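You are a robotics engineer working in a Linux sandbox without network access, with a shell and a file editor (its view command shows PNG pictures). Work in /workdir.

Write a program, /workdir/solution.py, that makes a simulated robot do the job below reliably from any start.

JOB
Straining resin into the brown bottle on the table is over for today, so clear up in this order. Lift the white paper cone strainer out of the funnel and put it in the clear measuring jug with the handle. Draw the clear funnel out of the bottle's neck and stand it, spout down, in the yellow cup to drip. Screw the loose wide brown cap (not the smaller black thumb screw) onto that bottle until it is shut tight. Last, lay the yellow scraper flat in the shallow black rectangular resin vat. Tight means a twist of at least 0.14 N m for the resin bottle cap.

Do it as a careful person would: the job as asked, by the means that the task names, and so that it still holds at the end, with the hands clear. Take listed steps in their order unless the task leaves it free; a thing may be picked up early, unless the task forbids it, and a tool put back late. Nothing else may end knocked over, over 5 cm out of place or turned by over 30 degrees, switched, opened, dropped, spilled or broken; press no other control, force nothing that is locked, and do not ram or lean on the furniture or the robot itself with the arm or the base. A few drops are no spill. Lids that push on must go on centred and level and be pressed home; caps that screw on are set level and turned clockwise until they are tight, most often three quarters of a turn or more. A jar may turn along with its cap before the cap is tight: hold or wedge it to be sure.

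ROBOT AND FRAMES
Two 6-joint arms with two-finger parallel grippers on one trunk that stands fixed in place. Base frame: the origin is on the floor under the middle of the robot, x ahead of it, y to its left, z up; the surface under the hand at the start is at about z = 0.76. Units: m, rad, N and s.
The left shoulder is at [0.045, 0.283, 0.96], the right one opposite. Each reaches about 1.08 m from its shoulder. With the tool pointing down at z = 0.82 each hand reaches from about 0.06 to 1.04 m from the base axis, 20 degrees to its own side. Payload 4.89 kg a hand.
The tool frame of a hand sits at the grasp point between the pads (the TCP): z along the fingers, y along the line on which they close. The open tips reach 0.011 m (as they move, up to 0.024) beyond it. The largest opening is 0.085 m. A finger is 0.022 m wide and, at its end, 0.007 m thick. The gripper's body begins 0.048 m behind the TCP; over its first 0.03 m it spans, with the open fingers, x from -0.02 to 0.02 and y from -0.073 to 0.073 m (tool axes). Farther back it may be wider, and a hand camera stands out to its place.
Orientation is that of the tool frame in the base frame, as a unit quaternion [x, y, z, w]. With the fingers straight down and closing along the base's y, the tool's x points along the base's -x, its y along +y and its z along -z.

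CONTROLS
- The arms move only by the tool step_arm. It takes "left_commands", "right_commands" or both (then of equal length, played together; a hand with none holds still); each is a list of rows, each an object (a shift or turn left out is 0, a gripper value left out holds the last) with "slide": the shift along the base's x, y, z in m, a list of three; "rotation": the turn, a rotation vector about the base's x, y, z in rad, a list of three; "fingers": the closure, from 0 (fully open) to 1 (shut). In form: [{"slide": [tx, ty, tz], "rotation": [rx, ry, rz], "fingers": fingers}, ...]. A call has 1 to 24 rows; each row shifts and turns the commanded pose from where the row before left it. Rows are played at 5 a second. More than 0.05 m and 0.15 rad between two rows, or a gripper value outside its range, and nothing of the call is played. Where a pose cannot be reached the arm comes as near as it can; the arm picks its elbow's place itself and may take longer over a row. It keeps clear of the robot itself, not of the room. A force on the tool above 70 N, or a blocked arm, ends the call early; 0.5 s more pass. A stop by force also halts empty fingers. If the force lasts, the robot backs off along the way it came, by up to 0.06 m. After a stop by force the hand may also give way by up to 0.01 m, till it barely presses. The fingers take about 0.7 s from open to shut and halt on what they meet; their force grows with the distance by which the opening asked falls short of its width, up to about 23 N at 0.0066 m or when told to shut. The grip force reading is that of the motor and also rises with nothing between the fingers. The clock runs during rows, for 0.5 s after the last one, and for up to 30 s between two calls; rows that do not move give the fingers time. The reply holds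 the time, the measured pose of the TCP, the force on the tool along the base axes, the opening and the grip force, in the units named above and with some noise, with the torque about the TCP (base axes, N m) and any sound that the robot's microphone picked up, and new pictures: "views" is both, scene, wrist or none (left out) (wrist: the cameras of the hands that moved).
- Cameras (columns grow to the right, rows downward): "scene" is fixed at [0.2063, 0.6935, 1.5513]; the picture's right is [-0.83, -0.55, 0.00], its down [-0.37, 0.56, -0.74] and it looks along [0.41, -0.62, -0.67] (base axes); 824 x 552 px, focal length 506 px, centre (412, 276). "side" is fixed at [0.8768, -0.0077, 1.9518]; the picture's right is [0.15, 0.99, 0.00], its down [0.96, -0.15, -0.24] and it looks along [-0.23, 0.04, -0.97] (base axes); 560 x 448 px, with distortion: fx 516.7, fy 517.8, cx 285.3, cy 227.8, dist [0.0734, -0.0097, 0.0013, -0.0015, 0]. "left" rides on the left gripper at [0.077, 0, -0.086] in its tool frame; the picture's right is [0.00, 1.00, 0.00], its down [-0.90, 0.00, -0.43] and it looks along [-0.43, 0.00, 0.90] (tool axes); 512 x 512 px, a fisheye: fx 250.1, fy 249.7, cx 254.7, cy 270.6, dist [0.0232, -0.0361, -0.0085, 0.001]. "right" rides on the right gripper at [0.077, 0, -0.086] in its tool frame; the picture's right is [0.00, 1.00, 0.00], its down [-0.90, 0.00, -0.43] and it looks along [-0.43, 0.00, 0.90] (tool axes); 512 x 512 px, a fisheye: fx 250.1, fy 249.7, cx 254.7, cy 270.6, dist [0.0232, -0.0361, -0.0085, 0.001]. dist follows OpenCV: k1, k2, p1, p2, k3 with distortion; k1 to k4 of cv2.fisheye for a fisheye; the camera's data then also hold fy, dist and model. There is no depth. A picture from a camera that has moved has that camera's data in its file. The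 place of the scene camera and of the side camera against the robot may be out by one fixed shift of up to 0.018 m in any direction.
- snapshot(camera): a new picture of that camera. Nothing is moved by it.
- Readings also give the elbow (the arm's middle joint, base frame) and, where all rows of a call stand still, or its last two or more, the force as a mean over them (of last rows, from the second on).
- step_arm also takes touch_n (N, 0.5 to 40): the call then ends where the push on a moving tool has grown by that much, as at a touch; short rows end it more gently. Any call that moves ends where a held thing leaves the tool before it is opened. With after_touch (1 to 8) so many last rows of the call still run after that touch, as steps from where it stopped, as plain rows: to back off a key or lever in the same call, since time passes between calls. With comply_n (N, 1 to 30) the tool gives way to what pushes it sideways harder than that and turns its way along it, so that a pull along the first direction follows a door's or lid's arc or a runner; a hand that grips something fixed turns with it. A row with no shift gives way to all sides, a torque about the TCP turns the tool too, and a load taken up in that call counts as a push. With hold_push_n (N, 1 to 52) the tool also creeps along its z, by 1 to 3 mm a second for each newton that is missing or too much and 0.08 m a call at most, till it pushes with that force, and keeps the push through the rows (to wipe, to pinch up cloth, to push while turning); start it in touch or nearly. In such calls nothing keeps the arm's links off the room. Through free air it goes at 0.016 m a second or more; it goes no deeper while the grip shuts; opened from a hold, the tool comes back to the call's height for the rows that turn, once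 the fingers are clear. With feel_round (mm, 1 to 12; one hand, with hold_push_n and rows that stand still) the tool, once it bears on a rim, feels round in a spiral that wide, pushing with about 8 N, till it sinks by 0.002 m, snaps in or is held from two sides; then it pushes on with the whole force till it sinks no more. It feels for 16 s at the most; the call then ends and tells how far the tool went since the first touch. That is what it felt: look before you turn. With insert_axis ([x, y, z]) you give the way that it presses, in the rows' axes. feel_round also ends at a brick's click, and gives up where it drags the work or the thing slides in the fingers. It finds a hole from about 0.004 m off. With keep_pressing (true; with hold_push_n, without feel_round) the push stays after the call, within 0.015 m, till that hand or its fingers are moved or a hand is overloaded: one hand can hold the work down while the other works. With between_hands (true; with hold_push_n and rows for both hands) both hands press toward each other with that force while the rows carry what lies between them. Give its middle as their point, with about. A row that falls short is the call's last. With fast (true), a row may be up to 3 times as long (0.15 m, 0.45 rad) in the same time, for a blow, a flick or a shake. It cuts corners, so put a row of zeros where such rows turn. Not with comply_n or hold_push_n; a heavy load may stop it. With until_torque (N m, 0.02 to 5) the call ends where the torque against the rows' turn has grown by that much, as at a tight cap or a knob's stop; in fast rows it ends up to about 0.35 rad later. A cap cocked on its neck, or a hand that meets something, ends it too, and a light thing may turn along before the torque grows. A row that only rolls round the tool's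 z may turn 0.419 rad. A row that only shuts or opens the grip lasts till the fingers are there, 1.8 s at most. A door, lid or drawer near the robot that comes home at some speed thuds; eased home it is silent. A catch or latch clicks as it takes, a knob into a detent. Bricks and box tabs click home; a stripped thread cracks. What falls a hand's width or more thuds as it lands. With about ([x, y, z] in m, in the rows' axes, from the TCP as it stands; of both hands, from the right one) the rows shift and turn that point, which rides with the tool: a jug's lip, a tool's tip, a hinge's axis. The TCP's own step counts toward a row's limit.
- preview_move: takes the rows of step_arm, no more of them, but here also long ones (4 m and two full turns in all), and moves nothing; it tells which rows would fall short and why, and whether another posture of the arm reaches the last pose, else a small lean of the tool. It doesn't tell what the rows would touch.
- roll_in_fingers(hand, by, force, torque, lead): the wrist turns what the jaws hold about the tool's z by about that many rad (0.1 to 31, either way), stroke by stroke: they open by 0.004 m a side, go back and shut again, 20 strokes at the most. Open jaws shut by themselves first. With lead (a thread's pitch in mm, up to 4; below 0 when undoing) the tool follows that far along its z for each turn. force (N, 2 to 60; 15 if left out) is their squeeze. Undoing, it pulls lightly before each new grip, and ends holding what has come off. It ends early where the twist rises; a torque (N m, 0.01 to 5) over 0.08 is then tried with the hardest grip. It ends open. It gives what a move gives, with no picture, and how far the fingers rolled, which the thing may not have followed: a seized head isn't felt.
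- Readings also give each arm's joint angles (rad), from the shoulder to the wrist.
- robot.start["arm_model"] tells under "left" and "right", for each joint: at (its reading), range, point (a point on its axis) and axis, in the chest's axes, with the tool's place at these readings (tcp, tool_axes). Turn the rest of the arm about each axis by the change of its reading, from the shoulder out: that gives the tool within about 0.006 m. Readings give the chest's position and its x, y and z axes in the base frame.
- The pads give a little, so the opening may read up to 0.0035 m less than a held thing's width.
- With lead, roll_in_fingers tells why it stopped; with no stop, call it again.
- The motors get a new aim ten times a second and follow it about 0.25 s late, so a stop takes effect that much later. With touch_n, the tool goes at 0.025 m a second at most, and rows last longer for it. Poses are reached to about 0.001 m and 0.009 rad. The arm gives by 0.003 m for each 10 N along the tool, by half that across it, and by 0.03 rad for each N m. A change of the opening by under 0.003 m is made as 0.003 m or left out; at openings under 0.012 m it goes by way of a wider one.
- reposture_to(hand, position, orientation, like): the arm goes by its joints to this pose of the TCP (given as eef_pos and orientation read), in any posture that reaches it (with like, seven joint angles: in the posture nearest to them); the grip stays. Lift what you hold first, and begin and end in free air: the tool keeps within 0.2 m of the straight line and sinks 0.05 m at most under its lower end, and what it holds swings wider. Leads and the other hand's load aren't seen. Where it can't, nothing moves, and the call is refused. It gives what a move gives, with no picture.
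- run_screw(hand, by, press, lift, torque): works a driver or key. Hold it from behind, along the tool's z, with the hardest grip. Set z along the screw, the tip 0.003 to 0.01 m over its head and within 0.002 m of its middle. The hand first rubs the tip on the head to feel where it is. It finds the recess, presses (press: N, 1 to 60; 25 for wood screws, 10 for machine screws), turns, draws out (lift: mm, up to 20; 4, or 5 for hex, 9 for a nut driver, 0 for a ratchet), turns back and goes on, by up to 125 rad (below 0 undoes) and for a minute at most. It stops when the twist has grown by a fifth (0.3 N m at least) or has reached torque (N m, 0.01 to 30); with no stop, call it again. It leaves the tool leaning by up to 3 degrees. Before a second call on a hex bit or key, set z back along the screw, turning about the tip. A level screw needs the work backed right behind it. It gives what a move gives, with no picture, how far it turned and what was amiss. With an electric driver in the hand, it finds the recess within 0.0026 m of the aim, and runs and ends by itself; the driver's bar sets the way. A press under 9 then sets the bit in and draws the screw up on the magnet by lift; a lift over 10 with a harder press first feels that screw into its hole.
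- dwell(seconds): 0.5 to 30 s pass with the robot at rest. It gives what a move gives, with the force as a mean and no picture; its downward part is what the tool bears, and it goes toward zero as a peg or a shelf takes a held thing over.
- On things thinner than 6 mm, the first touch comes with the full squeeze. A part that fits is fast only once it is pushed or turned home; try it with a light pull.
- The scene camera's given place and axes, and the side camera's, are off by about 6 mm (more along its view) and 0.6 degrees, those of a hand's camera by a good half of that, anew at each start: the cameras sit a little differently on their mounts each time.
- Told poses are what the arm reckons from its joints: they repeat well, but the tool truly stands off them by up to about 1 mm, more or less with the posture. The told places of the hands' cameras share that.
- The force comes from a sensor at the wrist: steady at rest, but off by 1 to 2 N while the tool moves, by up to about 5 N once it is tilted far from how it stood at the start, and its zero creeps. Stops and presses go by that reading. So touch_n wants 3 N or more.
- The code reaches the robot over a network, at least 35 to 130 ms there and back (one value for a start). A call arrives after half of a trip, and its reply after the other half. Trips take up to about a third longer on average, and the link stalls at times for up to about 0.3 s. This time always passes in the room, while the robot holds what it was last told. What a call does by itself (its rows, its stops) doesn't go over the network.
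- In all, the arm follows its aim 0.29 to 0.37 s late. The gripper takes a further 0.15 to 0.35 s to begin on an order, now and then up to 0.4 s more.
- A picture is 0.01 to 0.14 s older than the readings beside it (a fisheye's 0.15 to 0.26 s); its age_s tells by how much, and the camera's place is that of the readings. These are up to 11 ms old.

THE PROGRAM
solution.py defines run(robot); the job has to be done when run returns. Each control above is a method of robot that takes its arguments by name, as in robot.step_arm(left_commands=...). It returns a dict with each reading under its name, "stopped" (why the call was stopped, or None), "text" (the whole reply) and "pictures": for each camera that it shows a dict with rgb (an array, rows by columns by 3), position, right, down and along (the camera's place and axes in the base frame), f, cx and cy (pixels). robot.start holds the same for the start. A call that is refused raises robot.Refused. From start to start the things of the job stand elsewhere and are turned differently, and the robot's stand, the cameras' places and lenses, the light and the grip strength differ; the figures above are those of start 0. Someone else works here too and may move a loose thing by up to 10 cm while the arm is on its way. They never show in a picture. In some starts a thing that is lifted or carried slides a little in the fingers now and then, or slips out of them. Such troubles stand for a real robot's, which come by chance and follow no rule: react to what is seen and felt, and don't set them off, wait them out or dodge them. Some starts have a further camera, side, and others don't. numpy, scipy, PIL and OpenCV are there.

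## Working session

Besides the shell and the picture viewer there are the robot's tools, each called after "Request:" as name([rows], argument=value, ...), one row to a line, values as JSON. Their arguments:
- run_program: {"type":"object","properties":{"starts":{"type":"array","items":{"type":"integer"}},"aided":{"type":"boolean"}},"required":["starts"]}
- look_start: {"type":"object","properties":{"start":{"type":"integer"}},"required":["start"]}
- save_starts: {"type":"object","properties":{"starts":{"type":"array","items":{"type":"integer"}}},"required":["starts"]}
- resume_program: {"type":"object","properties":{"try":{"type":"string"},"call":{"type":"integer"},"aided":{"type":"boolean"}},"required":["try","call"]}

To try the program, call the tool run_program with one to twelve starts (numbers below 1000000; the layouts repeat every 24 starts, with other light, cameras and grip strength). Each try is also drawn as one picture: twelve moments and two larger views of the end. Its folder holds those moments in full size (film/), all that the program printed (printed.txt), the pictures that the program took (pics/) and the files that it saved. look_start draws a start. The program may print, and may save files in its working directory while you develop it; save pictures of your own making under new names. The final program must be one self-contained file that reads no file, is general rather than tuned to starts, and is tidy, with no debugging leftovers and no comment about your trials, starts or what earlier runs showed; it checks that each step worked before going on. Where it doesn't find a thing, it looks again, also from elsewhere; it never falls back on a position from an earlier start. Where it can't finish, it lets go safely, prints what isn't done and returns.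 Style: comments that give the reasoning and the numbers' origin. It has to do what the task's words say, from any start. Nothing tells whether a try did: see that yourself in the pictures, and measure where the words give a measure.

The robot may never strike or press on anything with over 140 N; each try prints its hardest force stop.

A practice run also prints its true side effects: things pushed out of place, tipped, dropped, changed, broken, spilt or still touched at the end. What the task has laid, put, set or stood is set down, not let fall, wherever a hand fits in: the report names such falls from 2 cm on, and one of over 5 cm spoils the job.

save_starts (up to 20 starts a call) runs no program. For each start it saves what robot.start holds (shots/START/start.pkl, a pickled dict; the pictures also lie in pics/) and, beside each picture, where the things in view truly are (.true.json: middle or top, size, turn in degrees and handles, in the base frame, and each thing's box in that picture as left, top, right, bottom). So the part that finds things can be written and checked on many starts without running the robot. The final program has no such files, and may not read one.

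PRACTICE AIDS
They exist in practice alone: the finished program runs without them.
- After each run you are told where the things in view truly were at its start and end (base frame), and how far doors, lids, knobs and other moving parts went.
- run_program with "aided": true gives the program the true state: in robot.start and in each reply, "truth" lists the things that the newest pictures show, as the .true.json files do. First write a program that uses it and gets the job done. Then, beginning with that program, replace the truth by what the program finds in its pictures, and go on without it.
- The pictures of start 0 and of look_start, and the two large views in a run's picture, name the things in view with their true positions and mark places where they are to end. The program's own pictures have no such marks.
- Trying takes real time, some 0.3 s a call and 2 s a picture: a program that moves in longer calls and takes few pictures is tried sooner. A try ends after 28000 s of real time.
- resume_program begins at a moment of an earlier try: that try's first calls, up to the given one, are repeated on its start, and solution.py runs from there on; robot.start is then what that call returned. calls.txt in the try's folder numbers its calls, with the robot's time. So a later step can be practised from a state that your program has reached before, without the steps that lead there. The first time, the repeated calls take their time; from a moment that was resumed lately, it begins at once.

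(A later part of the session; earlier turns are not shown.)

```bash
cd /workdir; cat src/50_arm.py src/60_cell.py
```

```text
# ---------------------------------------------------------------------------------------------
# The arms' shape and reach
# ---------------------------------------------------------------------------------------------
# A hand's pose is six numbers: the TCP, a yaw about the vertical, and the fingers' lean from straight down
# (its direction in the yawed axes times its angle). Going straight between two poses of equal lean keeps a
# held thing upright, and since the yaw is not wrapped, it never takes the last joint through its stop.

DOWN = np.diag([-1.0, 1.0, -1.0])
CAMERA = np.array([0.077, 0.0, -0.086])     # in the tool frame, as given
CAMERA_LEAN = 0.445                         # of its axis towards the fingers, as given


def leaning(lean):
    return turn(np.stack([lean[..., 1], -lean[..., 0], 0 * lean[..., 0]], -1))


def tools_of(poses):
    """Tool frames (n, 4, 4) of poses (n, 6)."""
    poses = np.atleast_2d(poses)
    tools = np.tile(np.eye(4), (len(poses), 1, 1))
    tools[:, :3, :3] = turn(poses[:, 3:4] * UP) @ leaning(poses[:, 4:]) @ DOWN
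    tools[:, :3, 3] = poses[:, :3]
    return tools


def tool_of(pose):
    return tools_of(pose)[0]


class Posture:
    """Where an arm's joints lie for tool frames (n, 4, 4), elbow up. Lengths are those of arm_model."""

    def __init__(self, hand, tools):
        side, pointing = SIDE[hand], tools[:, :3, 2]
        self.base = np.array([0.06, side * 0.42, 0.96])
        self.wrist = tools[:, :3, 3] - 0.242 * pointing
        out = norm((self.wrist - self.base)[:, :2])
        # The forearm swings in an upright plane, and the wrist stands 0.134 off it, towards the robot's middle.
        self.plane = azimuth(self.wrist - self.base) + side * np.arcsin(np.minimum(0.134 / out, 1))
        self.outward = side * heading(self.plane + np.pi / 2)
        stub = unit(np.cross(pointing, side * self.outward))
        self.bend = self.wrist - 0.1 * stub
        self.fore = self.bend + 0.134 * self.outward
        span, direction = norm(self.fore - self.base), unit(self.fore - self.base)
        along = (0.425 ** 2 - 0.392 ** 2 + span ** 2) / (2 * span)
        rise = np.sqrt(np.maximum(0.425 ** 2 - along ** 2, 0))
        self.elbow = self.base + along[:, None] * direction + rise[:, None] * np.cross(direction, side * self.outward)
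        self.roll = np.arctan2((np.cross(stub, tools[:, :3, 0]) * pointing).sum(1), -(stub * tools[:, :3, 0]).sum(1))
        # Room left before the arm is stretched or folded, or the wrist's axes line up; scaled like a clearance.
        self.slack = np.min([2 * (0.808 - span), span - 0.22, out - 0.2,
                             0.3 * (0.93 - abs((pointing * self.outward).sum(1)))], 0)


def poses_of(hand, tools):
    """Poses (n, 6) of tool frames, with the yaw that the last joint can take."""
    tools = np.reshape(tools, (-1, 4, 4))
    pointing, posture = tools[:, :3, 2], Posture(hand, tools)
    angle = np.arccos(np.clip(-pointing[:, 2], -1, 1))
    upright = np.swapaxes(leaning(angle[:, None] * unit(pointing[:, :2])), 1, 2) @ tools[:, :3, :3] @ DOWN
    yaw = posture.plane + posture.roll + wrap(azimuth(upright[:, :, 0]) - posture.plane - posture.roll)
    return np.c_[tools[:, :3, 3], yaw, angle[:, None] * heading(azimuth(pointing) - yaw)[:, :2]]


def shifted(poses, shift):
    """Poses moved by a shift in the base frame."""
    return poses + np.concatenate([shift, np.zeros(np.shape(shift))], -1)


def backed(poses, distance):
    """Poses drawn back along the fingers."""
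    return shifted(poses, -distance * tools_of(poses)[:, :3, 2].reshape(np.shape(poses)[:-1] + (3,)))


# Spheres (x, y, z, radius in the tool frame) round the gripper's body, its camera and the block opposite.
GRIPPER = np.array([(0, 0.05, -0.075, 0.021), (0, -0.05, -0.075, 0.021), (0, 0, -0.09, 0.038), (0, 0, -0.125, 0.04),
                    (0, 0, -0.16, 0.04), (0.083, 0.008, -0.1, 0.025), (0.083, -0.008, -0.1, 0.025),
                    (0.05, 0, -0.115, 0.02), (-0.04, 0, -0.104, 0.026)])


def finger_spheres(opening):
    tip, half = tip_reach(opening), opening / 2
    return np.array([(0, side * (half + out), tip - back, radius) for side in (-1, 1)
                     for out, back, radius in ((0.004, 0.01, 0.011), (0.006, 0.03, 0.012), (0.015, 0.052, 0.018))])


class Body:
    """Spheres (n, k, 4) that enclose an arm at n poses: its links, its gripper, and its fingers with their load."""

    def __init__(self, hand, poses, opening, load=np.zeros((0, 3))):
        poses = np.atleast_2d(poses)
        tools = tools_of(poses)
        arm = Posture(hand, tools)
        shoulder, upper_end = (point - 0.138 * arm.outward for point in (arm.base, arm.elbow))

        def link(a, b, count, radius):
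            centres = np.linspace(a, b, count, axis=1)
            return np.dstack([centres, np.full(centres.shape[:2], radius)])

        def on_tool(spheres):
            centres = np.einsum("nij,kj->nki", tools[:, :3, :3], spheres[:, :3]) + tools[:, None, :3, 3]
            return np.dstack([centres, np.tile(spheres[:, 3], (len(poses), 1))])

        self.forearm = link(arm.elbow, arm.fore, 8, 0.05)
        self.links = np.hstack([link(shoulder, upper_end, 6, 0.062), link(upper_end, arm.elbow, 3, 0.065), self.forearm,
                                link(arm.fore + 0.015 * arm.outward, arm.bend, 4, 0.046),
                                link(arm.bend + 0.15 * (arm.bend - arm.wrist), arm.wrist, 3, 0.046),
                                link(arm.wrist - 0.018 * tools[:, :3, 2], arm.wrist + 0.05 * tools[:, :3, 2], 3, 0.044)])
        self.gripper = on_tool(GRIPPER)
        self.front = on_tool(np.r_[finger_spheres(opening), np.c_[load, np.full(len(load), 0.002)]])
        self.all = np.hstack([self.links, self.gripper, self.front])
        roll = poses[:, 3] - arm.plane
        roll += wrap(arm.roll - roll)
        self.slack = np.minimum(arm.slack, 0.3 * (2.98 - abs(roll)))        # the last joint stops at 3.05


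def gap(first, second):
    """The least gap between two sets of spheres, for each of n poses."""
    a, b = first[..., :3], second[..., :3]
    squares = (a ** 2).sum(2)[:, :, None] + (b ** 2).sum(2)[:, None] - 2 * a @ np.swapaxes(b, 1, 2)
    return (np.sqrt(np.maximum(squares, 0)) - first[:, :, None, 3] - second[:, None, :, 3]).min((1, 2))


def crowding(clearance):
    """What a clearance costs in choosing between ways: nothing from 0.05 on, 1 at nought, and steeply more below."""
    return (np.maximum(0.05 - clearance, 0) / 0.05) ** 2 + BLOCKED * (clearance < 0) * (1 - clearance)


BLOCKED = 100.0


def spaced(corners, step, swing):
    """Poses along straight lines through the corners, no more than a step and a swing apart."""
    result = [corners[0]]
    for a, b in zip(corners, corners[1:]):
        need = max(norm(b[:3] - a[:3]) / step, (abs(b[3] - a[3]) + norm(b[4:] - a[4:])) / swing)
        result.extend(np.linspace(a, b, int(need) + 2)[1:])
    return np.array(result)


# ---------------------------------------------------------------------------------------------
# The robot in its room: moving and looking
# ---------------------------------------------------------------------------------------------

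OPEN = 0.085
SURE = 0.25         # the score from which a thing counts as found; things score 0.4 to 0.8 in the clear


def closure(opening):
    """The gripper value for an opening."""
    return float(np.clip(1 - opening / 0.087, 0, 1)) if opening < OPEN else 0.0


def parking(hand):
    """Out of the other arm's way and clear of all things, with the camera on the middle of the table."""
    return np.array([0.44, SIDE[hand] * 0.44, 1.15, -SIDE[hand] * 0.7, 0.35, 0.0])


def around(place, reach):
    return place[0] - reach, place[0] + reach, place[1] - reach, place[1] + reach


class Cell:
    """The robot, and what it knows of the room."""

    def __init__(self, robot):
        self.robot, self.reading = robot, robot.start
        self.mount = {hand: np.zeros(6) for hand in SIDE}
        self.things = {}                                # name: its pose, as last seen or carried to
        self.load = {hand: None for hand in SIDE}       # (name, its pose in the tool frame)
        self.clutter = None
        self.random = np.random.default_rng(0)

    # --- readings

    def call(self, control, **arguments):
        """Use one of the robot's controls, and keep track of what the hands carry."""
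        try:
            self.reading = getattr(self.robot, control)(**arguments)
        except self.robot.Refused as refusal:
            raise Trouble(f"{control} was refused: {refusal}") from refusal
        for hand, load in self.load.items():
            if load:
                self.things[load[0]] = self.tool(hand) @ load[1]
        return self.reading

    def tool(self, hand):
        return frame(self.reading[f"{hand}_eef_pos"], Rotation.from_quat(self.reading[f"{hand}_orientation"]).as_matrix())

    def pose(self, hand):
        return poses_of(hand, self.tool(hand))[0]

    def opening(self, hand):
        return float(np.clip(self.reading[f"{hand}_width"], 0, OPEN))

    def body(self, hand, poses=None, opening=None, load=None):
        """The arm at some poses; as it is now, in whatever is left out."""
        load = self.load[hand] if load is None else load
        return Body(hand, self.pose(hand) if poses is None else poses, self.opening(hand) if opening is None else opening,
                    carry(load[1], bulk_points(load[0])) if load else np.zeros((0, 3)))

    # --- planning

    def cost(self, hand, poses, opening=None, load=None, touching=(), absent=(), parked=False):
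        """How hemmed in the arm is at each pose; BLOCKED or more if it can't be there.

        Fingers and load may meet what touching names; things in absent don't count. With parked, the
        other arm is taken to be parked by then.
        """
        load = self.load[hand] if load is None else load
        body = self.body(hand, poses, opening, load)
        behind = np.hstack([body.links, body.gripper])
        gaps = [body.slack, gap(body.gripper, body.forearm), body.gripper[..., 0].min(1) - 0.2]   # 0.2: the trunk
        for name, pose in self.things.items():
            if name not in absent and not (load and name == load[0]):
                spheres = behind if name in touching else body.all
                gaps.append((bulk_distance(name, pose, spheres[..., :3]) - spheres[..., 3]).min(1))
        spheres = behind if "table" in touching else body.all
        gaps.append((spheres[..., 2] - spheres[..., 3]).min(1) - TABLE)
        if self.clutter:
            # The clutter is known too large, so reaching up to 0.02 into it is costly but not ruled out.
            clear = (self.clutter.distance(body.all[..., :3]) - body.all[..., 3]).min(1)
            gaps.append(np.maximum(clear, (clear + 0.02) / 3))
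        other = Body(OTHER[hand], parking(OTHER[hand]), OPEN) if parked else self.body(OTHER[hand], load=())
        gaps.append(gap(body.all, other.all) - 0.01)
        return crowding(np.array(gaps)).sum(0)

    def route(self, hand, goal, **conditions):
        """Corners of a roomy way to the goal: the best of some plain ways, then bettered by random changes."""
        start = self.pose(hand)

        def best_of(ways):
            paths = [spaced([start, *way, goal], 0.02, 0.12) for way in ways]
            costs = self.cost(hand, np.concatenate(paths), **conditions)
            costs = np.split(costs, np.cumsum([len(path) for path in paths])[:-1])
            best = int(np.argmin([cost.sum() + 0.04 * len(cost) for cost in costs]))
            return ways[best], costs[best]

        ways = [[]]
        for height in (0.86, 0.94, 1.02, 1.1, 1.18):
            for pull in (0.0, 0.1, 0.2):        # towards the robot, to come out from under the lamp
                ends = [shifted(end, np.array([-np.clip(end[0] - 0.6, 0, pull), 0, max(height - end[2], 0)]))
                        for end in (start, goal)]
                ways += [ends, ends[:1], ends[1:]]
        way, cost = best_of(ways)
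        for spread in (0.08, 0.08, 0.05, 0.05, 0.03, 0.03):
            if cost.max() < max(cost[0], cost[-1]) + 0.1 < BLOCKED:
                break
            corners = np.array(way if len(way) > 1 else spaced([start, *way, goal], 0.01, 0.05))
            corners = corners if len(way) > 1 else corners[[len(corners) // 3, 2 * len(corners) // 3]]
            scale = spread * np.array([1, 1, 1, 3, 0, 0] if self.load[hand] else [1, 1, 1, 3, 2, 2])
            way, cost = best_of([way] + [list(corners + self.random.normal(size=corners.shape) * scale)
                                         for _ in range(30)])
        blocked = cost >= BLOCKED
        if blocked[-1] or blocked[np.argmin(blocked):].any():       # a way out of a tight spot is allowed
            raise Trouble(f"the {hand} arm has no clear way")
        return [*way, goal]

    # --- moving

    def rows(self, hand, poses):
        tools = np.r_[[self.tool(hand)], tools_of(poses)]
        turns = Rotation.from_matrix(tools[1:, :3, :3] @ np.swapaxes(tools[:-1, :3, :3], 1, 2)).as_rotvec()
        return [{"slide": slide.tolist(), "rotation": rotation.tolist()}
                for slide, rotation in zip(np.diff(tools[:, :3, 3], axis=0), turns)]

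    def slide(self, hand, corners, step=0.035, opening=None, touch=None):
        """Go straight through the corners. With touch (N), stop at a touch and tell whether there was one."""
        poses = []
        for a, b in zip([self.pose(hand), *corners], corners):
            poses += [a] * bool(poses) + list(spaced([a, b], step, 3.5 * step)[1:])     # a pause keeps a corner sharp
        options = {"touch_n": touch} if touch else {}
        for first in range(0, len(poses), 24):
            rows = self.rows(hand, poses[first:first + 24])
            if opening is not None:
                rows[0]["fingers"] = closure(opening)
            stopped = self.call("step_arm", **{f"{hand}_commands": rows}, **options)["stopped"]
            if stopped and touch and "touch" in stopped:
                return True
            if stopped:
                raise Trouble(f"the {hand} arm was stopped: {stopped}")
        if norm(self.pose(hand)[:3] - corners[-1][:3]) > 0.008:
            raise Trouble(f"the {hand} arm fell short")
        return False

    def go(self, hand, goal, opening=None, **conditions):
        """Go to a pose round whatever is in the way, more gently with a load."""
        widest = None if opening is None else max(opening, self.opening(hand))
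        self.slide(hand, self.route(hand, goal, opening=widest, **conditions), 0.025 if self.load[hand] else 0.038, opening)

    def set_fingers(self, hand, opening):
        self.call("step_arm", **{f"{hand}_commands": [{"fingers": closure(opening)}]})

    def park(self, hand):
        goal = parking(hand)
        if self.load[hand]:
            goal[4:] = self.pose(hand)[4:]
        if norm(self.pose(hand) - goal) > 0.03:
            self.go(hand, goal, None if self.load[hand] else OPEN)

    # --- looking

    def views_in_reading(self, hands):
        views = []
        for hand in hands:
            view = View(self.reading["pictures"][hand], self.tool(hand), self.opening(hand), self.mount[hand])
            view.hand, view.other_arm = hand, self.body(OTHER[hand]).all[0]
            views.append(view)
        return views

    def look(self, *hands):
        """New pictures. A row at rest comes first, since a picture is up to 0.26 s older than its readings."""
        self.call("step_arm", views="wrist", **{f"{hand}_commands": [{}] for hand in hands})
        return self.views_in_reading(hands)

    def unblocked(self, name, views, place=None):
        """The views less what stands before a thing's place in them, or before the table if no place is given."""
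        result = []
        for view in views:
            limit = np.inf if place is None else norm(carry(place, SHAPES[name].points).mean(0) - view.eye)
            bodies = [carry(pose, bulk_points(other)) for other, pose in self.things.items()
                      if other in ("strainer", "funnel", "bottle", "cup", "cap") and other != name]
            result.append(view.without([body for body in bodies if norm(body.mean(0) - view.eye) < limit],
                                       view.other_arm[norm(view.other_arm[:, :3] - view.eye) < limit]))
        return result

    def spot(self, name, views, freedom=ON_LEVEL):
        """Find a thing again where it was, or near it: someone may have moved it by 0.1. Tells whether it was found."""
        shape, old = SHAPES[name], self.things[name]
        views = self.unblocked(name, views, old)
        pose, support = fit(shape, old, views, freedom)
        score = support * colour_match(shape, pose, views)
        other, other_score = find(name, views, around(old[:, 3], 0.14 + norm(shape.mark[:, :2]).max()), old[2, 3])
        if other_score > 1.15 * score:
            yaw = azimuth(old[:3, 0]) - azimuth(other[:3, 0])      # of the yaws that look alike, take the nearest
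            pose = other @ standing(0, 0, np.round(yaw / shape.period) * shape.period if shape.period else yaw, 0)
            pose, score = fit(shape, pose, views, freedom)[0], other_score
        if score > SURE:
            self.things[name] = pose
        return score > SURE

    def check_load(self, hand, views):
        """See how the load sits in the fingers now."""
        name, shape = self.load[hand][0], SHAPES[self.load[hand][0]]
        views = self.unblocked(name, views, self.things[name])
        pose, support = fit(shape, self.things[name], views, IN_GRIP, 0.008, self.tool(hand))
        self.things[name], self.load[hand] = pose, (name, np.linalg.inv(self.tool(hand)) @ pose)
        return support
```

```bash
cd /workdir; cat src/70_job.py
```

```text
# ---------------------------------------------------------------------------------------------
# How each thing is handled
# ---------------------------------------------------------------------------------------------

# Heights of the things' lowest points where they rest.
STRAINER_IN_FUNNEL, STRAINER_IN_JUG = 0.917, 0.828
FUNNEL_IN_BOTTLE, FUNNEL_IN_CUP = 0.891, 0.792
CAP_ON_NECK = 0.915
VAT_FLOOR = 0.764


def tool_frame(place, pointing, closing):
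    closing = unit(closing - pointing * (closing @ pointing))
    return frame(place, np.stack([np.cross(closing, pointing), closing, pointing], 1))


def strainer_grips():
    """The paper's wall pinched at the rim, fingers along the cone, away from the ears."""
    grips = []
    for angle in np.radians([40, 57, 73, 90, 107, 123, 140]):
        for side in (0, np.pi):
            rim = strainer_rim(angle + side)
            normal = np.cross(rim, strainer_rim(angle + side + 0.01) - rim)
            grips += [(tool_frame(rim - 0.004 * unit(rim), -unit(rim), way * normal), 0.0) for way in (-1, 1)]
    return grips


def funnel_grips():
    """The funnel's wall, which leans 29.5 degrees, pinched with the tips 0.018 down from the rim."""
    grips = []
    for out in heading(AROUND[::3]):
        pointing = -np.sin(0.515) * out - np.cos(0.515) * UP
        grips += [(tool_frame(0.042 * out + 0.086 * UP - 0.006 * pointing, pointing, way * out), 0.0) for way in (-1, 1)]
    return grips


def from_above(place, yaw, lean, opening, floor):
    """A grip with the tips' lower corners at the height floor, leaned about the line on which the fingers close."""
    pointing = np.sin(lean) * heading(yaw) - np.cos(lean) * UP
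    height = floor + tip_reach(opening) * np.cos(lean) + 0.011 * abs(np.sin(lean))
    return tool_frame(np.array([*place, height]) - 0.015 * np.sin(lean) * heading(yaw), pointing, heading(yaw + np.pi / 2))


def cap_grips():
    """Across the cap, with the tips 0.007 above its lower edge; leaned only to reach farther."""
    return [(from_above((0, 0), yaw, lean, 0.043, 0.007 - 0.01 * abs(lean)), 4 * abs(lean))
            for yaw in AROUND[::3] for lean in (0, 0.12, -0.12, 0.25, -0.25, 0.45)]


def scraper_grips():
    """Across the handle near the scraper's middle of weight, with the tips 0.002 above the table."""
    return [(from_above((along, 0), yaw, lean, 0.023, 0.002), 2 * abs(lean) + 10 * abs(along - 0.015))
            for along in (0.003, 0.015, 0.03) for yaw in (0, np.pi) for lean in np.arange(-4, 5) * 0.12]


class Handling:
    """grips: tool frames in the thing's frame, each with a cost. opening: on the way in; width: the readings
    that a good grip gives; release: the opening that lets go. lift: up to where it is free of its holder, the
    things in holder. into: what it is put in, at the height rest; lower: from how far above it is let down."""

    def __init__(self, grips, opening, width, release, holder, lift, into, rest, lower):
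        self.grips, self.grip_costs = map(np.array, zip(*grips))
        self.opening, self.width, self.release, self.holder, self.lift = opening, width, release, holder, lift
        self.into, self.rest, self.lower = into, rest, lower


HANDLING = {
    "strainer": Handling(strainer_grips(), 0.03, (0.0008, 0.007), 0.02, ("funnel", "bottle"), 0.08,
                         "jug", STRAINER_IN_JUG + 0.006, 0.095),
    "funnel": Handling(funnel_grips(), 0.025, (0.0005, 0.007), 0.016, ("bottle",), 0.062,
                       "cup", FUNNEL_IN_CUP + 0.006, 0.085),
    "cap": Handling(cap_grips(), 0.066, (0.038, 0.047), 0.06, ("table",), 0.04, "bottle", CAP_ON_NECK - 0.002, 0.04),
    "scraper": Handling(scraper_grips(), 0.05, (0.016, 0.026), 0.038, ("table",), 0.05, "vat", VAT_FLOOR - 0.001, 0.045),
}
HOVER = 0.07        # drawn back so far along the fingers, a hand has the grip's place in the middle of its picture


# ---------------------------------------------------------------------------------------------
# The job
# ---------------------------------------------------------------------------------------------

class Job(Cell):

    def survey(self):
        """Look over the table with both hands, calibrate their cameras, and find everything."""
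        views = self.views_in_reading(SIDE)
        # Poses of the left hand, mirrored for the right: high and near the robot, where nothing stands.
        for left in ((0.55, 0.30, 1.13, -1.3, 0.15, 0), (0.60, 0.46, 1.15, -0.25, 0.55, 0), (0.58, 0.20, 1.28, 0, 1.1, 0),
                     (0.60, 0.17, 1.15, 0, 0.5, 0), (0.56, 0.20, 1.13, 1.3, 0.15, 0)):
            goals = {hand: np.array(left) * [1, side, 1, side, 1, 1] for hand, side in SIDE.items()}
            count = max(len(spaced([self.pose(hand), goal], 0.045, 0.14)) for hand, goal in goals.items())
            self.call("step_arm", views="wrist", **{
                f"{hand}_commands": self.rows(hand, np.linspace(self.pose(hand), goal, count)[1:]) + [{}] * 2
                for hand, goal in goals.items()})
            views += self.views_in_reading(SIDE)
        table = table_colour(views)
        for hand in SIDE:
            self.mount[hand] = calibrate([view for view in views if view.hand == hand], table)
        lamp = find_lamp(views)
        if lamp is not None:
            self.things.update({"lamp": lamp, "lamp stand": lamp @ frame([0.17, 0, 0])})
        for name in ("strainer", "cup", "jug", "vat", "scraper", "cap"):        # tall things first: they hide others
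            pose, score = find(name, self.unblocked(name, views), base=STRAINER_IN_FUNNEL if name == "strainer" else TABLE)
            if score < SURE:
                raise Trouble(f"the {name} was not found")
            self.things[name] = pose
            if name == "strainer":
                self.stack_under(name)
        known = [carry(pose, bulk_points(name, 0.008)) for name, pose in self.things.items() if name in SHAPES]
        self.clutter = Clutter(*clutter_heights([view.without(known) for view in views], table))

    def stack_under(self, name):
        """What holds the strainer or the funnel at first stands right under it."""
        x, y = self.things[name][:2, 3]
        self.things["bottle"] = standing(x, y)
        if name == "strainer":
            self.things["funnel"] = standing(x, y, 0, FUNNEL_IN_BOTTLE)

    # --- picking and placing

    def places(self, name):
        """The poses in which a thing may be put down."""
        how = HANDLING[name]
        container = self.things[how.into]
        yaws = azimuth(container[:3, 0]) + (np.array([0, np.pi]) if name == "scraper" else AROUND[::3])
        return np.array([standing(*container[:2, 3], yaw, how.rest) for yaw in yaws])

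    def placing_costs(self, hand, name, hold, places, **conditions):
        """The hand's poses for putting a thing down at places, and what each costs with the way in and out."""
        how = HANDLING[name]
        poses = poses_of(hand, places @ np.linalg.inv(hold))
        down = np.r_[poses, shifted(poses, how.lower * UP)]
        costs = np.r_[self.cost(hand, down, how.release, (name, hold), (how.into, "table"), **conditions),
                      self.cost(hand, backed(poses, HOVER), how.release, (), absent=(name,), **conditions)]
        return poses, costs.reshape(3, -1).sum(0)

    def plan_pick(self, name, hands):
        """The hand and its pose that leave most room, both at the thing and where it is to go."""
        how, options = HANDLING[name], []
        places = self.places(name)
        for hand in hands:
            poses = poses_of(hand, self.things[name] @ how.grips)
            keys = np.r_[poses, backed(poses, HOVER), shifted(poses, how.lift * UP)]
            costs = self.cost(hand, keys, how.opening, touching=(name, *how.holder), parked=True).reshape(3, -1).sum(0)
            costs += how.grip_costs + 0.1 * abs(poses[:, 3] - Posture(hand, tools_of(poses)).plane)
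            for k in np.argsort(costs)[:12]:
                goals, later = self.placing_costs(hand, name, np.linalg.inv(how.grips[k]), places, parked=True)
                options.append((costs[k] + (later + 0.1 * abs(goals[:, 3] - poses[k, 3])).min(), hand, how.grips[k]))
        return min(options, key=lambda option: option[0])

    def reach_for(self, name, hands, freedom=ON_LEVEL):
        """Bring a hand to hover over a thing that it has just seen there. Returns the hand and its pose for the grip."""
        how = HANDLING[name]
        for _ in range(4):
            cost, hand, grip = self.plan_pick(name, hands)
            if cost >= BLOCKED:
                raise Trouble(f"no hand can get at the {name}")
            self.park(OTHER[hand])
            planned = self.things[name] @ grip
            self.go(hand, backed(poses_of(hand, planned)[0], HOVER), how.opening)
            if not self.spot(name, self.look(hand), freedom):
                raise Trouble(f"the {name} is not where it was")
            if "bottle" in how.holder:
                self.stack_under(name)
            seen = self.things[name] @ grip
            if abs(seen - planned)[:3, 3].max() < 0.012 and abs(seen - planned)[:3, :3].max() < 0.15:
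                return hand, poses_of(hand, seen)[0]
        raise Trouble(f"the {name} does not stay in place")

    def grasp(self, hand, name, pose):
        how = HANDLING[name]
        self.slide(hand, [backed(pose, HOVER - 0.01)], 0.02)
        if self.slide(hand, [pose], 0.01, touch=4) and norm(self.pose(hand)[:3] - pose[:3]) > 0.004:
            self.slide(hand, [backed(pose, HOVER)])
            raise Trouble(f"the fingers met something on the way to the {name}")
        self.set_fingers(hand, 0)
        if not how.width[0] < self.opening(hand) < how.width[1]:
            self.set_fingers(hand, how.opening)
            self.slide(hand, [backed(pose, HOVER)], 0.02)
            raise Trouble(f"the fingers missed the {name}")
        self.load[hand] = name, np.linalg.inv(self.tool(hand)) @ self.things[name]

    def lift(self, hand, height, step=0.012):
        self.slide(hand, [shifted(self.pose(hand), height * UP)], step)

    def bring(self, hand, watchers=()):
        """Carry the load to just above its place, as both are seen there. Returns the pose for putting it down."""
        name = self.load[hand][0]
        how = HANDLING[name]
        for _ in range(5):
            poses, costs = self.placing_costs(hand, name, self.load[hand][1], self.places(name))
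            best = np.argmin(costs + 0.1 * abs(poses[:, 3] - self.pose(hand)[3]))
            if costs[best] >= BLOCKED:
                raise Trouble(f"the {name} can't be brought to the {how.into}")
            self.go(hand, shifted(poses[best], how.lower * UP))
            views = self.look(hand, *watchers)
            self.check_load(hand, views)
            if not self.spot(how.into, views):
                raise Trouble(f"the {how.into} is not where it was")
            seen = self.placing_costs(hand, name, self.load[hand][1], self.places(name))[0][best]
            if norm(seen[:3] - poses[best][:3]) < 0.01 and norm(seen[3:] - poses[best][3:]) < 0.1:
                self.slide(hand, [shifted(seen, how.lower * UP)], 0.01)
                return seen
        raise Trouble(f"the {how.into} does not stay in place")

    def let_go(self, hand):
        how = HANDLING[self.load[hand][0]]
        self.load[hand] = None
        self.set_fingers(hand, how.release)
        self.slide(hand, [backed(self.pose(hand), HOVER)], 0.015)

    # --- the four steps

    def watch(self, hand, target, busy):
        """Have a hand look at a place from the side, clear of the other arm at the poses busy."""
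        others = self.body(OTHER[hand], np.array(busy)).all.reshape(1, -1, 4)
        poses, costs = [], []
        for way in np.radians(np.arange(-120, 121, 15)):
            for distance in (0.28, 0.36):
                for rise in (0.06, 0.14):
                    pose = np.array([0, 0, 0, way, 0.85, 0.0])
                    pose[:3] = target - distance * heading(way) + rise * UP - tool_of(pose)[:3, :3] @ CAMERA
                    poses.append(pose)
                    # The other arm's spheres on the line of sight would hide the place.
                    sight = np.linspace(np.r_[target - 0.05 * heading(way), 0], np.r_[carry(tool_of(pose), CAMERA), 0], 8)
                    costs.append(2 * distance + 2 * rise + crowding(gap(sight[None], others))[0] / 20)
        poses = np.array(poses)
        costs += self.cost(hand, poses, OPEN, parked=True) + crowding(gap(self.body(hand, poses).all, others) - 0.02)
        self.go(hand, poses[np.argmin(costs)], OPEN)

    def funnel_seated(self, views):
        """Whether the funnel's outline fits better in the bottle's neck than hanging from the lifted strainer."""
        x, y = self.things["bottle"][:2, 3]
        views = [view.without([carry(self.things["strainer"], np.r_[[np.zeros(3)], strainer_rim(AROUND)])]) for view in views]
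        freedom = np.array([0.005, 0.005, 0.001, 0.1, 0.1, 1])
        seated, *hanging = (fit(SHAPES["funnel"], standing(x, y, 0, FUNNEL_IN_BOTTLE + rise), views, freedom)[1]
                            for rise in (0, 0.014, 0.019, 0.024))
        return seated > 1.2 * max(hanging)

    def move_strainer(self):
        hand, pose = self.reach_for("strainer", SIDE)
        other = OTHER[hand]
        self.watch(other, np.r_[self.things["bottle"][:2, 3], 0.96], [backed(pose, HOVER), pose, shifted(pose, 0.08 * UP)])
        self.grasp(hand, "strainer", pose)
        self.lift(hand, 0.026, 0.006)
        for _ in range(10):
            self.call("dwell", seconds=5)
            if self.funnel_seated(self.look(other)):
                break
            self.call("step_arm", **{f"{hand}_commands": [{"slide": [0, 0, way * 0.012]} for way in (-1, 1) * 3]})
        else:
            raise Trouble("the funnel clings to the strainer")
        self.slide(hand, [shifted(pose, HANDLING["strainer"].lift * UP)], 0.01)
        self.check_load(hand, self.look(hand, other))
        self.park(other)
        self.slide(hand, [self.bring(hand)], 0.01, touch=3)
        self.let_go(hand)
        self.things["strainer"][2, 3] = STRAINER_IN_JUG
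        self.spot("strainer", self.look(hand), LOOSE)

    def move_funnel(self):
        hand, pose = self.reach_for("funnel", SIDE, LOOSE)
        self.grasp(hand, "funnel", pose)
        self.lift(hand, HANDLING["funnel"].lift)
        self.check_load(hand, self.look(hand))
        if self.slide(hand, [self.bring(hand)], 0.01, touch=3):
            self.lift(hand, 0.004)
        self.let_go(hand)
        self.things["funnel"][2, 3] = FUNNEL_IN_CUP
        self.spot("funnel", self.look(hand), LOOSE)

    def set_cap(self):
        hand, pose = self.reach_for("cap", SIDE)
        self.grasp(hand, "cap", pose)
        self.lift(hand, HANDLING["cap"].lift)
        self.check_load(hand, self.look(hand))
        self.slide(hand, [self.bring(hand)], 0.005, touch=4)
        self.let_go(hand)
        self.things["cap"][2, 3] = CAP_ON_NECK
        self.spot("cap", self.look(hand), LOOSE)

    def screwing_poses(self, hand, spots):
        """The hand upright on the cap over spots (n, 3), from one end of its last joint's travel to the other."""
        poses = np.zeros((len(spots), 6))
        poses[:, :2], poses[:, 2] = spots[:, :2], CAP_ON_NECK + 0.029
        poses[:, 3] = Posture(hand, tools_of(poses)).plane
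        return poses[:, None] + np.linspace(2.75, -2.75, 8)[:, None] * np.eye(6)[3]

    def plan_hold(self, hand):
        """How a hand best holds the bottle for the other to screw: (cost, hand, its pose, a shift to a roomier spot)."""
        bottle, other, absent = self.things["bottle"], OTHER[hand], ("bottle", "cap")
        shifts = np.array([np.zeros(3)] + [far * way for far in (0.04, 0.08, 0.12, 0.16, 0.21) for way in heading(AROUND[::3])])
        screwing = self.screwing_poses(other, bottle[:3, 3] + shifts)
        costs = self.cost(other, np.r_[screwing, shifted(screwing, 0.04 * UP)].reshape(-1, 6), 0.06, absent=absent, parked=True)
        spot_costs = 2 * costs.reshape(2, len(shifts), -1).max((0, 2)) + 5 * norm(shifts) + 0.5 * shifts.any(1)
        grips = np.array([[*(bottle[:2, 3] - 0.004 * heading(way)[:2]), z, way, np.pi / 2 - pitch, 0.0]
                          for way in np.radians(np.arange(-120, 121, 8)) for z, pitch in ((0.85, 0.45), (0.862, 0.3))])
        way_in = self.cost(hand, np.r_[grips, backed(grips, 0.035), backed(grips, HOVER)], OPEN, absent=absent, parked=True)
        way_in, options = way_in.reshape(3, -1).sum(0), []
        spots = np.argsort(spot_costs)[:30]
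        screwers = self.body(other, screwing[spots].reshape(-1, 6), 0.06).all.reshape(len(spots), -1, 4)
        for j in np.argsort(way_in)[:14]:
            paths = np.linspace(np.tile(grips[j], (len(spots), 1)), shifted(grips[j], shifts[spots]), 7, axis=1)
            load = "bottle", np.linalg.inv(tool_of(grips[j])) @ bottle
            costs = self.cost(hand, paths.reshape(-1, 6), 0.075, load, ("table",), absent, True).reshape(len(spots), -1)
            costs = 2 * costs.max(1) + 2 * crowding(gap(Body(hand, paths[:, -1], 0.075).all, screwers) - 0.01)
            best = np.argmin(costs + spot_costs[spots])
            options.append((way_in[j] + costs[best] + spot_costs[spots[best]], hand, grips[j], shifts[spots[best]]))
        return min(options, key=lambda option: option[0])

    def hold_bottle(self):
        """Take the bottle round its body, and move it to where the other hand has room. Returns the pose it was taken at."""
        for _ in range(4):
            cost, hand, pose, shift = min(map(self.plan_hold, SIDE), key=lambda option: option[0])
            if cost >= BLOCKED:
                raise Trouble("there is no room to hold the bottle")
            before = self.things["bottle"][:3, 3]
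            self.park(OTHER[hand])
            self.go(hand, backed(pose, HOVER), OPEN)
            if not self.spot("bottle", self.look(*SIDE)):
                raise Trouble("the bottle is not where it was")
            if norm(self.things["bottle"][:3, 3] - before) < 0.012:
                break
        pose = shifted(pose, self.things["bottle"][:3, 3] - before)
        self.slide(hand, [backed(pose, HOVER - 0.005)], 0.02)
        self.slide(hand, [pose], 0.01, touch=3)
        self.set_fingers(hand, 0)
        if not 0.069 < self.opening(hand) < 0.079:
            raise Trouble("the fingers missed the bottle")
        self.load[hand] = "bottle", np.linalg.inv(self.tool(hand)) @ self.things["bottle"]
        del self.things["cap"]
        self.shift_bottle(hand, shifted(pose, shift))
        return hand, pose

    def shift_bottle(self, hand, goal):
        if norm(goal[:3] - self.pose(hand)[:3]) > 0.01:
            self.slide(hand, [shifted(self.pose(hand), 0.004 * UP), shifted(goal, 0.004 * UP), goal], 0.01)

    def screw_cap(self):
        holder, home = self.hold_bottle()
        hand = OTHER[holder]
        pose = self.screwing_poses(hand, self.things["bottle"][None, :3, 3])[0, 3]
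        self.go(hand, shifted(pose, 0.04 * UP), 0.06)
        self.things["cap"] = standing(*pose[:2], 0, CAP_ON_NECK)
        self.spot("cap", self.look(hand))
        pose[:2] = self.things["cap"][:2, 3]
        self.slide(hand, [shifted(pose, 0.035 * UP), pose], 0.01)
        reply = self.call("roll_in_fingers", hand=hand, by=14, force=20, torque=0.25, lead=4)
        print(reply["text"][:400])
        self.slide(hand, [shifted(self.pose(hand), 0.04 * UP)], 0.02)
        self.spot("cap", self.look(hand), LOOSE)
        del self.things["cap"]
        self.park(hand)
        self.shift_bottle(holder, home)
        self.load[holder] = None
        self.set_fingers(holder, OPEN)
        self.slide(holder, [backed(self.pose(holder), HOVER)], 0.015)

    def lay_scraper(self):
        hand, pose = self.reach_for("scraper", SIDE)
        self.grasp(hand, "scraper", pose)
        self.lift(hand, HANDLING["scraper"].lift)
        self.check_load(hand, self.look(hand))
        self.slide(hand, [self.bring(hand)], 0.005, touch=3)
        self.let_go(hand)
        self.spot("scraper", self.look(hand))

    def clear_hands(self):
        for hand in SIDE:
            self.park(hand)


def run(robot):
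    job = Job(robot)
    try:
        for step in (job.survey, job.move_strainer, job.move_funnel, job.set_cap, job.screw_cap, job.lay_scraper, job.clear_hands):
            step()
    except Trouble as trouble:
        print("Not done:", trouble)
```

```bash
cd /workdir; cat dev/hook.py dev/build.py dev/off.py dev/fake.py dev/fk.sh; ls runs
```

```text
# ---- development hook (not part of the final program)
import time as _time, json as _json, pickle as _pickle
_TN={'strainer':'paint strainer','funnel':'funnel','cup':'plastic cup','jug':'measuring jug','bottle':'grey resin bottle','cap':'resin bottle cap','vat':'resin vat','scraper':'plastic scraper'}
_MID={'strainer':0.063,'funnel':0.043,'cup':0.05,'jug':0.072,'bottle':0.084,'cap':0.011,'vat':0.0135,'scraper':0.005}
_LOG=open('log.txt','w'); _N=[0]
def _log(*a): print(*a,file=_LOG,flush=True)
def _truth(r):
    t=r.get('truth') or []
    if isinstance(t,dict): t=t.get('things',t)
    return {x['name']:x for x in t}
def _err(job,name):
    t=_truth(job.reading).get(_TN.get(name))
    if name not in job.things: return ''
    p=job.things[name]; s=f'{name} {p[:3,3].round(3).tolist()} tilt {np.degrees(tilt_of(p)):.0f} yaw {np.degrees(azimuth(p[:3,0])):.0f}'
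    if not t: return s
    c=np.array(t['centre'],float)
    if name=='jug': c-=0.0145*heading(np.radians(t['yaw']))
    if name=='funnel': c-=0.0045*heading(np.radians(t['yaw']))
    return s+f" | err {((carry(p,_MID[name]*UP)-c)*1000).round().astype(int).tolist()} tilt {t['tilt']} yaw {t['yaw']}"
def _fmt(x):
    if isinstance(x,np.ndarray): return str(x.round(3).tolist()) if x.size<=6 else '.'
    if isinstance(x,(float,np.floating)): return f'{x:.3f}'
    if isinstance(x,(tuple,list)): return '('+' '.join(_fmt(y) for y in x)+')' if len(x)<7 else '..'
    if isinstance(x,(str,int,bool,np.bool_)) or x is None: return str(x)
    return '.'
def _wrap(cls,n,after=None):
    if not hasattr(cls,n): return
    f=getattr(cls,n)
    def g(self,*a,**k):
        t=_time.process_time()
        try: r=f(self,*a,**k)
        except Exception as e:
            _log(f'#{_N[0]} {n}',_fmt(a),'RAISED',repr(e)[:200]); raise
        _log(f"#{_N[0]} t{self.reading['time']:.0f} {n}",_fmt([x for x in a if not isinstance(x,list)]),'->',_fmt(r),after(self,*a,**k) if after else '',f'cpu {_time.process_time()-t:.1f}' if _time.process_time()-t>1 else '')
        return r
    setattr(cls,n,g)
_call=Cell.call; _STATE={}
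def _c(self,control,**k):
    _N[0]+=1
    r=_call(self,control,**k)
    if r.get('stopped') or 'sound' in r.get('text','').lower() or r.get('text','').count('short'):
        _log(f'#{_N[0]}',control,'STOP',r.get('stopped'),[l for l in r['text'].split('\n') if not l.startswith(('left','right','chest','time'))][:3])
    if r.get('pictures'):
        _STATE[_N[0]]=dict(things={n:p.copy() for n,p in self.things.items()},load=dict(self.load),mount=dict(self.mount),reading={k:v for k,v in r.items() if k!='pictures'})
        _pickle.dump(_STATE,open('state.pkl','wb'))
    return r
Cell.call=_c
_cm=colour_match; _SC=[]
def colour_match(shape,pose,views):
    r=_cm(shape,pose,views); _SC.append((round(_FS[0],2),round(r,2))); return r
_fit=fit; _FS=[0]
def fit(*a,**k):
    r=_fit(*a,**k); _FS[0]=r[1]; return r
def _scores():
    s=sorted(set(_SC),key=lambda x:-x[0]*x[1])[:2]; del _SC[:]; return str(s)
_wrap(Job,'spot',lambda s,n,*a,**k:_err(s,n)+' '+_scores())
_wrap(Job,'check_load',lambda s,h,*a,**k:(_err(s,s.load[h][0]) if s.load[h] else 'LOST')+f' w {s.opening(h):.4f}')
_wrap(Job,'survey',lambda s:_pickle.dump((s.things,s.clutter.field,s.clutter.origin,s.mount),open('survey.pkl','wb')) or _scores()[:0]+' '.join(f'{n} {p[:2,3].round(3).tolist()}' for n,p in s.things.items()))
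_wrap(Job,'funnel_seated',lambda s,*a,**k:str((_truth(s.reading).get('funnel') or {}).get('foot_top_z'))+f' {_FS[0]:.2f}')
_wrap(Job,'grasp',lambda s,h,*a,**k:f'w {s.opening(h):.4f}')
_wrap(Job,'let_go',lambda s,h,*a,**k:'')
for _n in ('plan_pick','plan_hold','move_strainer','move_funnel','set_cap','screw_cap','lay_scraper','bring','watch'): _wrap(Job,_n)
import glob,sys
src=''.join(open(f).read() for f in sorted(glob.glob('/workdir/src/*.py'))).rstrip('\n')+'\n'
open('/workdir/dev/sol.py','w').write(src)
if len(sys.argv)>1:
    if sys.argv[1]!='final': src+='\n\n'+'\n'.join(open(f).read() for f in sys.argv[1:])
    open('/workdir/solution.py','w').write(src)
"offline helpers on the real program"
import sys,os,time,json,glob,pickle; sys.path.insert(0,'/workdir/dev')
os.system('python /workdir/dev/build.py')
import util as U
from sol import *
import sol
from mont import mont
CAM_AXES=np.array([[0,1,0],[-0.9026,0,-0.4305],[-0.4305,0,0.9026]])
def mkview(f,opening=0.085,mount=np.zeros(6)):
    p=U.load(f); A=np.array([p['right'],p['down'],p['along']]); R=A.T@CAM_AXES
    tool=frame(p['position']-R@np.array([0.077,0,-0.086]),R)
    v=View(p,tool,opening,mount); v.rgb=p['rgb']; v.tool=tool; v.name=os.path.basename(f)[:-4]; return v
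def survey(run):
    V={h:[mkview(f) for f in sorted(glob.glob(f'/workdir/runs/{run}/pics/*_{h}.png'))[:6]] for h in SIDE}
    table=table_colour(V['left']+V['right']); c=f'/workdir/runs/{run}/mount.pkl'
    if os.path.exists(c): M=pickle.load(open(c,'rb'))
    else:
        M={h:calibrate(V[h],table) for h in SIDE}; pickle.dump(M,open(c,'wb'))
    for h in SIDE:
        for v in V[h]: v.set_mount(M[h])
    return V['left']+V['right'],table,M
def masked(v):
    im=U.bgr(v.rgb); c,_=cv2.findContours(1-v.clear,cv2.RETR_LIST,cv2.CHAIN_APPROX_NONE); cv2.drawContours(im,c,-1,(0,255,0)); return im
def g8(a,lo,hi): return (np.clip((a-lo)/(hi-lo),0,1)*255).astype(np.uint8)
def flip(a): return np.ascontiguousarray(a[::-1,::-1])
RUNS=['011_start%d'%k for k in (16,14,7,15,6,2)]
def overlay(v,name,pose,size=400,pad=1.25,dots=True):
    sh=SHAPES[name] if isinstance(name,str) else name
    px=v.project(carry(pose,sh.points))[0]; c=(px.max(0)+px.min(0))/2; h=max(np.ptp(px,axis=0).max()/2*pad,12); s=size/(2*h)
    A=np.array([[s,0,size/2-s*c[0]],[0,s,size/2-s*c[1]]]); im=cv2.warpAffine(U.bgr(v.rgb),A,(size,size),flags=cv2.INTER_CUBIC)
    if dots:
        P=v.project(carry(pose,sh.edges(carry(np.linalg.inv(pose),v.eye))[0]))[0]
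        for p in P@A[:,:2].T+A[:,2]: cv2.circle(im,tuple((p*8).round().astype(int)),8,(0,255,0),-1,cv2.LINE_AA,3)
    return im
M0={'left':U.Q0['left'],'right':U.Q0['right']}
def v0(run,name,opening=0.085): return mkview(f'/workdir/runs/{run}/pics/{name}.png',opening,M0[name.split('_')[1]])
class Fake:
    class Refused(Exception): pass
def restore(run,n,hands=None):
    "a Job as it was at picture call n, and its views"
    S=pickle.load(open(f'/workdir/runs/{run}/state.pkl','rb')); st=S[n]; f=Fake(); f.start=dict(st['reading']); j=Job(f)
    j.things,j.load,j.mount=st['things'],st['load'],st['mount']
    if os.path.exists(f'/workdir/runs/{run}/survey.pkl'):
        sv=pickle.load(open(f'/workdir/runs/{run}/survey.pkl','rb')); j.clutter=Clutter.__new__(Clutter); j.clutter.field,j.clutter.origin=sv[1],sv[2]
        if n<=5: j.mount=sv[3]
    nums=sorted({os.path.basename(p)[:3] for p in glob.glob(f'/workdir/runs/{run}/pics/*.png')}-{'000'}); num=nums[sorted(S).index(n)]
    j.reading['pictures']={h:U.load(p) for h in SIDE for p in glob.glob(f'/workdir/runs/{run}/pics/{num}_{h}.png')}
    V=j.views_in_reading(list(j.reading['pictures']))
    for v in V: v.rgb=j.reading['pictures'][v.hand]['rgb']
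    return j,V
"kinematic stand-in: checks planning on all layouts. usage: fake.py [-v] [-m seed] layouts..."
exec(open('/workdir/dev/off.py').read())
REF={'resin bottle cap':(0.879,-0.089),'plate thumb screw':(0.941,-0.011),'alcohol wash tub':(0.765,-0.512),'build plate':(0.919,0.226),'small easel':(0.852,0.442),'printer hood':(1.137,-0.055),'spray trigger':(0.871,-0.466),'wash tub lid':(0.765,-0.512),'printed plaque':(0.853,0.441),'printer home button':(1.002,0.216),'crumpled paper towel':(0.892,0.259),'printer carriage':(1.136,0.233)}
KNOWN={16:(.05,0),14:(-.05,.05),7:(0,.05),15:(.05,0),6:(.05,0),2:(-.05,0)}
def stand(k):
    T=U.truth(k); d=[np.array(T[n]['centre'][:2])-REF[n] for n in REF if n in T and 'centre' in T[n]]
    for f in glob.glob(f'/workdir/runs/*_start{k}/survey.pkl'): d.append(pickle.load(open(f,'rb'))[0]['lamp'][:2,3]-[1.032,-0.193])
    d=[np.array(KNOWN[k])] if k in KNOWN else d
    return np.median(d,0) if d else None
# true furniture in start 0: x,y,yaw,hx,hy,top
BOX={'tub':(0.765,-0.512,0,0.067,0.08,0.866),'spray':(0.89,-0.476,0,0.035,0.035,0.97),'plate':(0.919,0.226,-75,0.07,0.04,0.79),'knob':(0.919,0.226,-75,0.025,0.03,0.848),'easel':(0.852,0.442,-121,0.043,0.03,0.882),'printer':(1.10,0.22,-78,0.115,0.10,0.92),'hood':(1.137,-0.055,-67,0.1,0.085,1.02),'screw':(0.941,-0.011,0,0.012,0.012,0.78)}
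for n,b in BOX.items(): BULK['_'+n]=[(1e-4,1e-4,0,b[5]-0.76,b[3],b[4])]
SV=pickle.load(open('/workdir/runs/014_start0/survey.pkl','rb'))
class Robot:
    class Refused(Exception): pass
    def __init__(s,d):
        s.T={h:tool_of(np.array([0.56,SIDE[h]*0.2,1.13,1.3*SIDE[h],0.15,0])) for h in SIDE}; s.w={h:0.085 for h in SIDE}; s.t=0; s.n=0; s.start=s.read(); s.d=d; s.worst={}
    def read(s):
        r={'stopped':None,'text':'','time':s.t,'pictures':{}}
        for h in SIDE: r.update({h+'_eef_pos':s.T[h][:3,3].tolist(),h+'_orientation':Rotation.from_matrix(s.T[h][:3,:3]).as_quat(),h+'_width':s.w[h],h+'_force':[0,0,0],h+'_moment':[0,0,0.]})
        return r
    def step_arm(s,**k):
        s.n+=1; s.t+=0.6
        for h in SIDE:
            tools=[]
            for r in k.get(h+'_commands',[]):
                sl,ro=np.array(r.get('slide',[0,0,0.])),np.array(r.get('rotation',[0,0,0.])); assert norm(sl)<0.05 and norm(ro)<0.42,r; s.t+=0.2
                s.T[h]=frame(s.T[h][:3,3]+sl,turn(ro)@s.T[h][:3,:3]); tools.append(s.T[h])
                if 'fingers' in r:
                    s.w[h]=min(0.085,(1-r['fingers'])*0.087)
                    if r['fingers']==1:
                        n=min([n for n in ('strainer','funnel','cap','scraper','bottle') if n in s.job.things],key=lambda n:norm(carry(s.job.things[n],SHAPES[n].points[::1])-s.T[h][:3,3]).min()+(0.0 if n!='bottle' else -0.03*(s.T[h][2,2]>-0.6)))
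                        s.w[h]={'strainer':.003,'funnel':.003,'cap':.0425,'scraper':.021,'bottle':.075}[n]
            if tools:
                B=s.job.body(h,poses_of(h,np.array(tools)),s.w[h]).all
                for n,b in BOX.items(): s.worst[n]=min(s.worst.get(n,1),(bulk_distance('_'+n,standing(b[0]+s.d[0],b[1]+s.d[1],np.radians(b[2])),B[...,:3])-B[...,3]).min())
                for n in ('lamp','jug'):
                    if not(n=='jug' and s.job.stage=='move_strainer'): s.worst[n]=min(s.worst.get(n,1),(bulk_distance(n,s.job.things[n],B[...,:3])-B[...,3]).min())
                s.worst['arm']=min(s.worst.get('arm',1),gap(B,s.job.body(OTHER[h]).all).min())
        return s.read()
    def dwell(s,seconds): s.t+=seconds; return s.read()
    def roll_in_fingers(s,**k): return s.read()
class FJ(Job):
    def look(s,*h): return []
    def spot(s,*a,**k): return True
    def check_load(s,*a,**k): return 1
    def funnel_seated(s,*a): return True
def setup(k,seed=None):
    d=stand(k); d=np.zeros(2) if d is None else d; W=U.world(k); r=Robot(d); j=FJ(r); r.job=j
    j.things={'lamp':standing(*(d+[1.032,-0.193]),0,1.2),'lamp stand':standing(*(d+[1.202,-0.193]),0,1.2),'strainer':standing(*W['bottle'],W['syaw'],0.917),'cup':standing(*W['cup']),'jug':standing(*W['jug']),'vat':standing(*W['vat'],W['vyaw']),'scraper':standing(*W['scraper'],W['cyaw']),'cap':standing(*(d+[0.879,-0.089]))}
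    j.stack_under('strainer'); j.clutter=Clutter.__new__(Clutter); j.clutter.field,j.clutter.origin=SV[1],SV[2]+[*d,0]
    if seed is not None:
        g=np.random.default_rng(seed*100+k)
        for n in ('cup','jug','vat','scraper','cap'):
            for _ in range(20):
                p=frame(g.uniform(0.04,0.1)*heading(g.uniform(0,7)))@j.things[n]; P=carry(p,bulk_points(n))
                if p[0,3]>0.46+d[0] and min(bulk_distance(o,q,P).min() for o,q in j.things.items() if o!=n)>0.02 and min(bulk_distance('_'+o,standing(b[0]+d[0],b[1]+d[1],np.radians(b[2])),P).min() for o,b in BOX.items())>0.02: j.things[n]=p; break
    return r,j
if __name__=='__main__':
    A=sys.argv[1:]; seed=None
    if A and A[0]=='-m': seed=int(A[1]); A=A[2:]
    for k in map(int,A or range(24)):
        r,j=setup(k,seed); info=[]; t=time.time()
        pp=j.plan_pick; j.plan_pick=lambda n,*a,**kw:(lambda o:(info.append(f'{n[:3]} {o[1][0]} {o[0]:.1f}'),o)[1])(pp(n,*a,**kw))
        ph=j.plan_hold; j.plan_hold=lambda h:(lambda o:(info.append(f'hold {h[0]} {o[0]:.1f} az{o[2][3]:.1f} {norm(o[3]):.2f}'),o)[1])(ph(h))
        try:
            for st in ('move_strainer','move_funnel','set_cap','screw_cap','lay_scraper','clear_hands'): j.stage=st; getattr(j,st)()
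        except Trouble as e: info.append(f'!! {st}: {e}')
        print(k,'' if stand(k) is not None else '?',*info,'|',' '.join(f'{n}:{v*1000:.0f}' for n,v in r.worst.items() if v<0.03),f'| {r.t:.0f}s cpu{time.time()-t:.0f}',flush=True)
cd /workdir; (python dev/fake.py $* $(seq 0 11) > /tmp/a.txt 2>&1 &  sleep 2; python dev/fake.py $* $(seq 12 23) > /tmp/b.txt 2>&1; wait); cat /tmp/a.txt /tmp/b.txt | grep -v '^$'
003_start0
004_start0
005_start0
006_start0
006_start1
006_start20
007_start0
008_start0
009_start0
010_start0
011_start14
011_start15
011_start16
011_start2
011_start6
011_start7
012_start0
013_start0
014_start0
```

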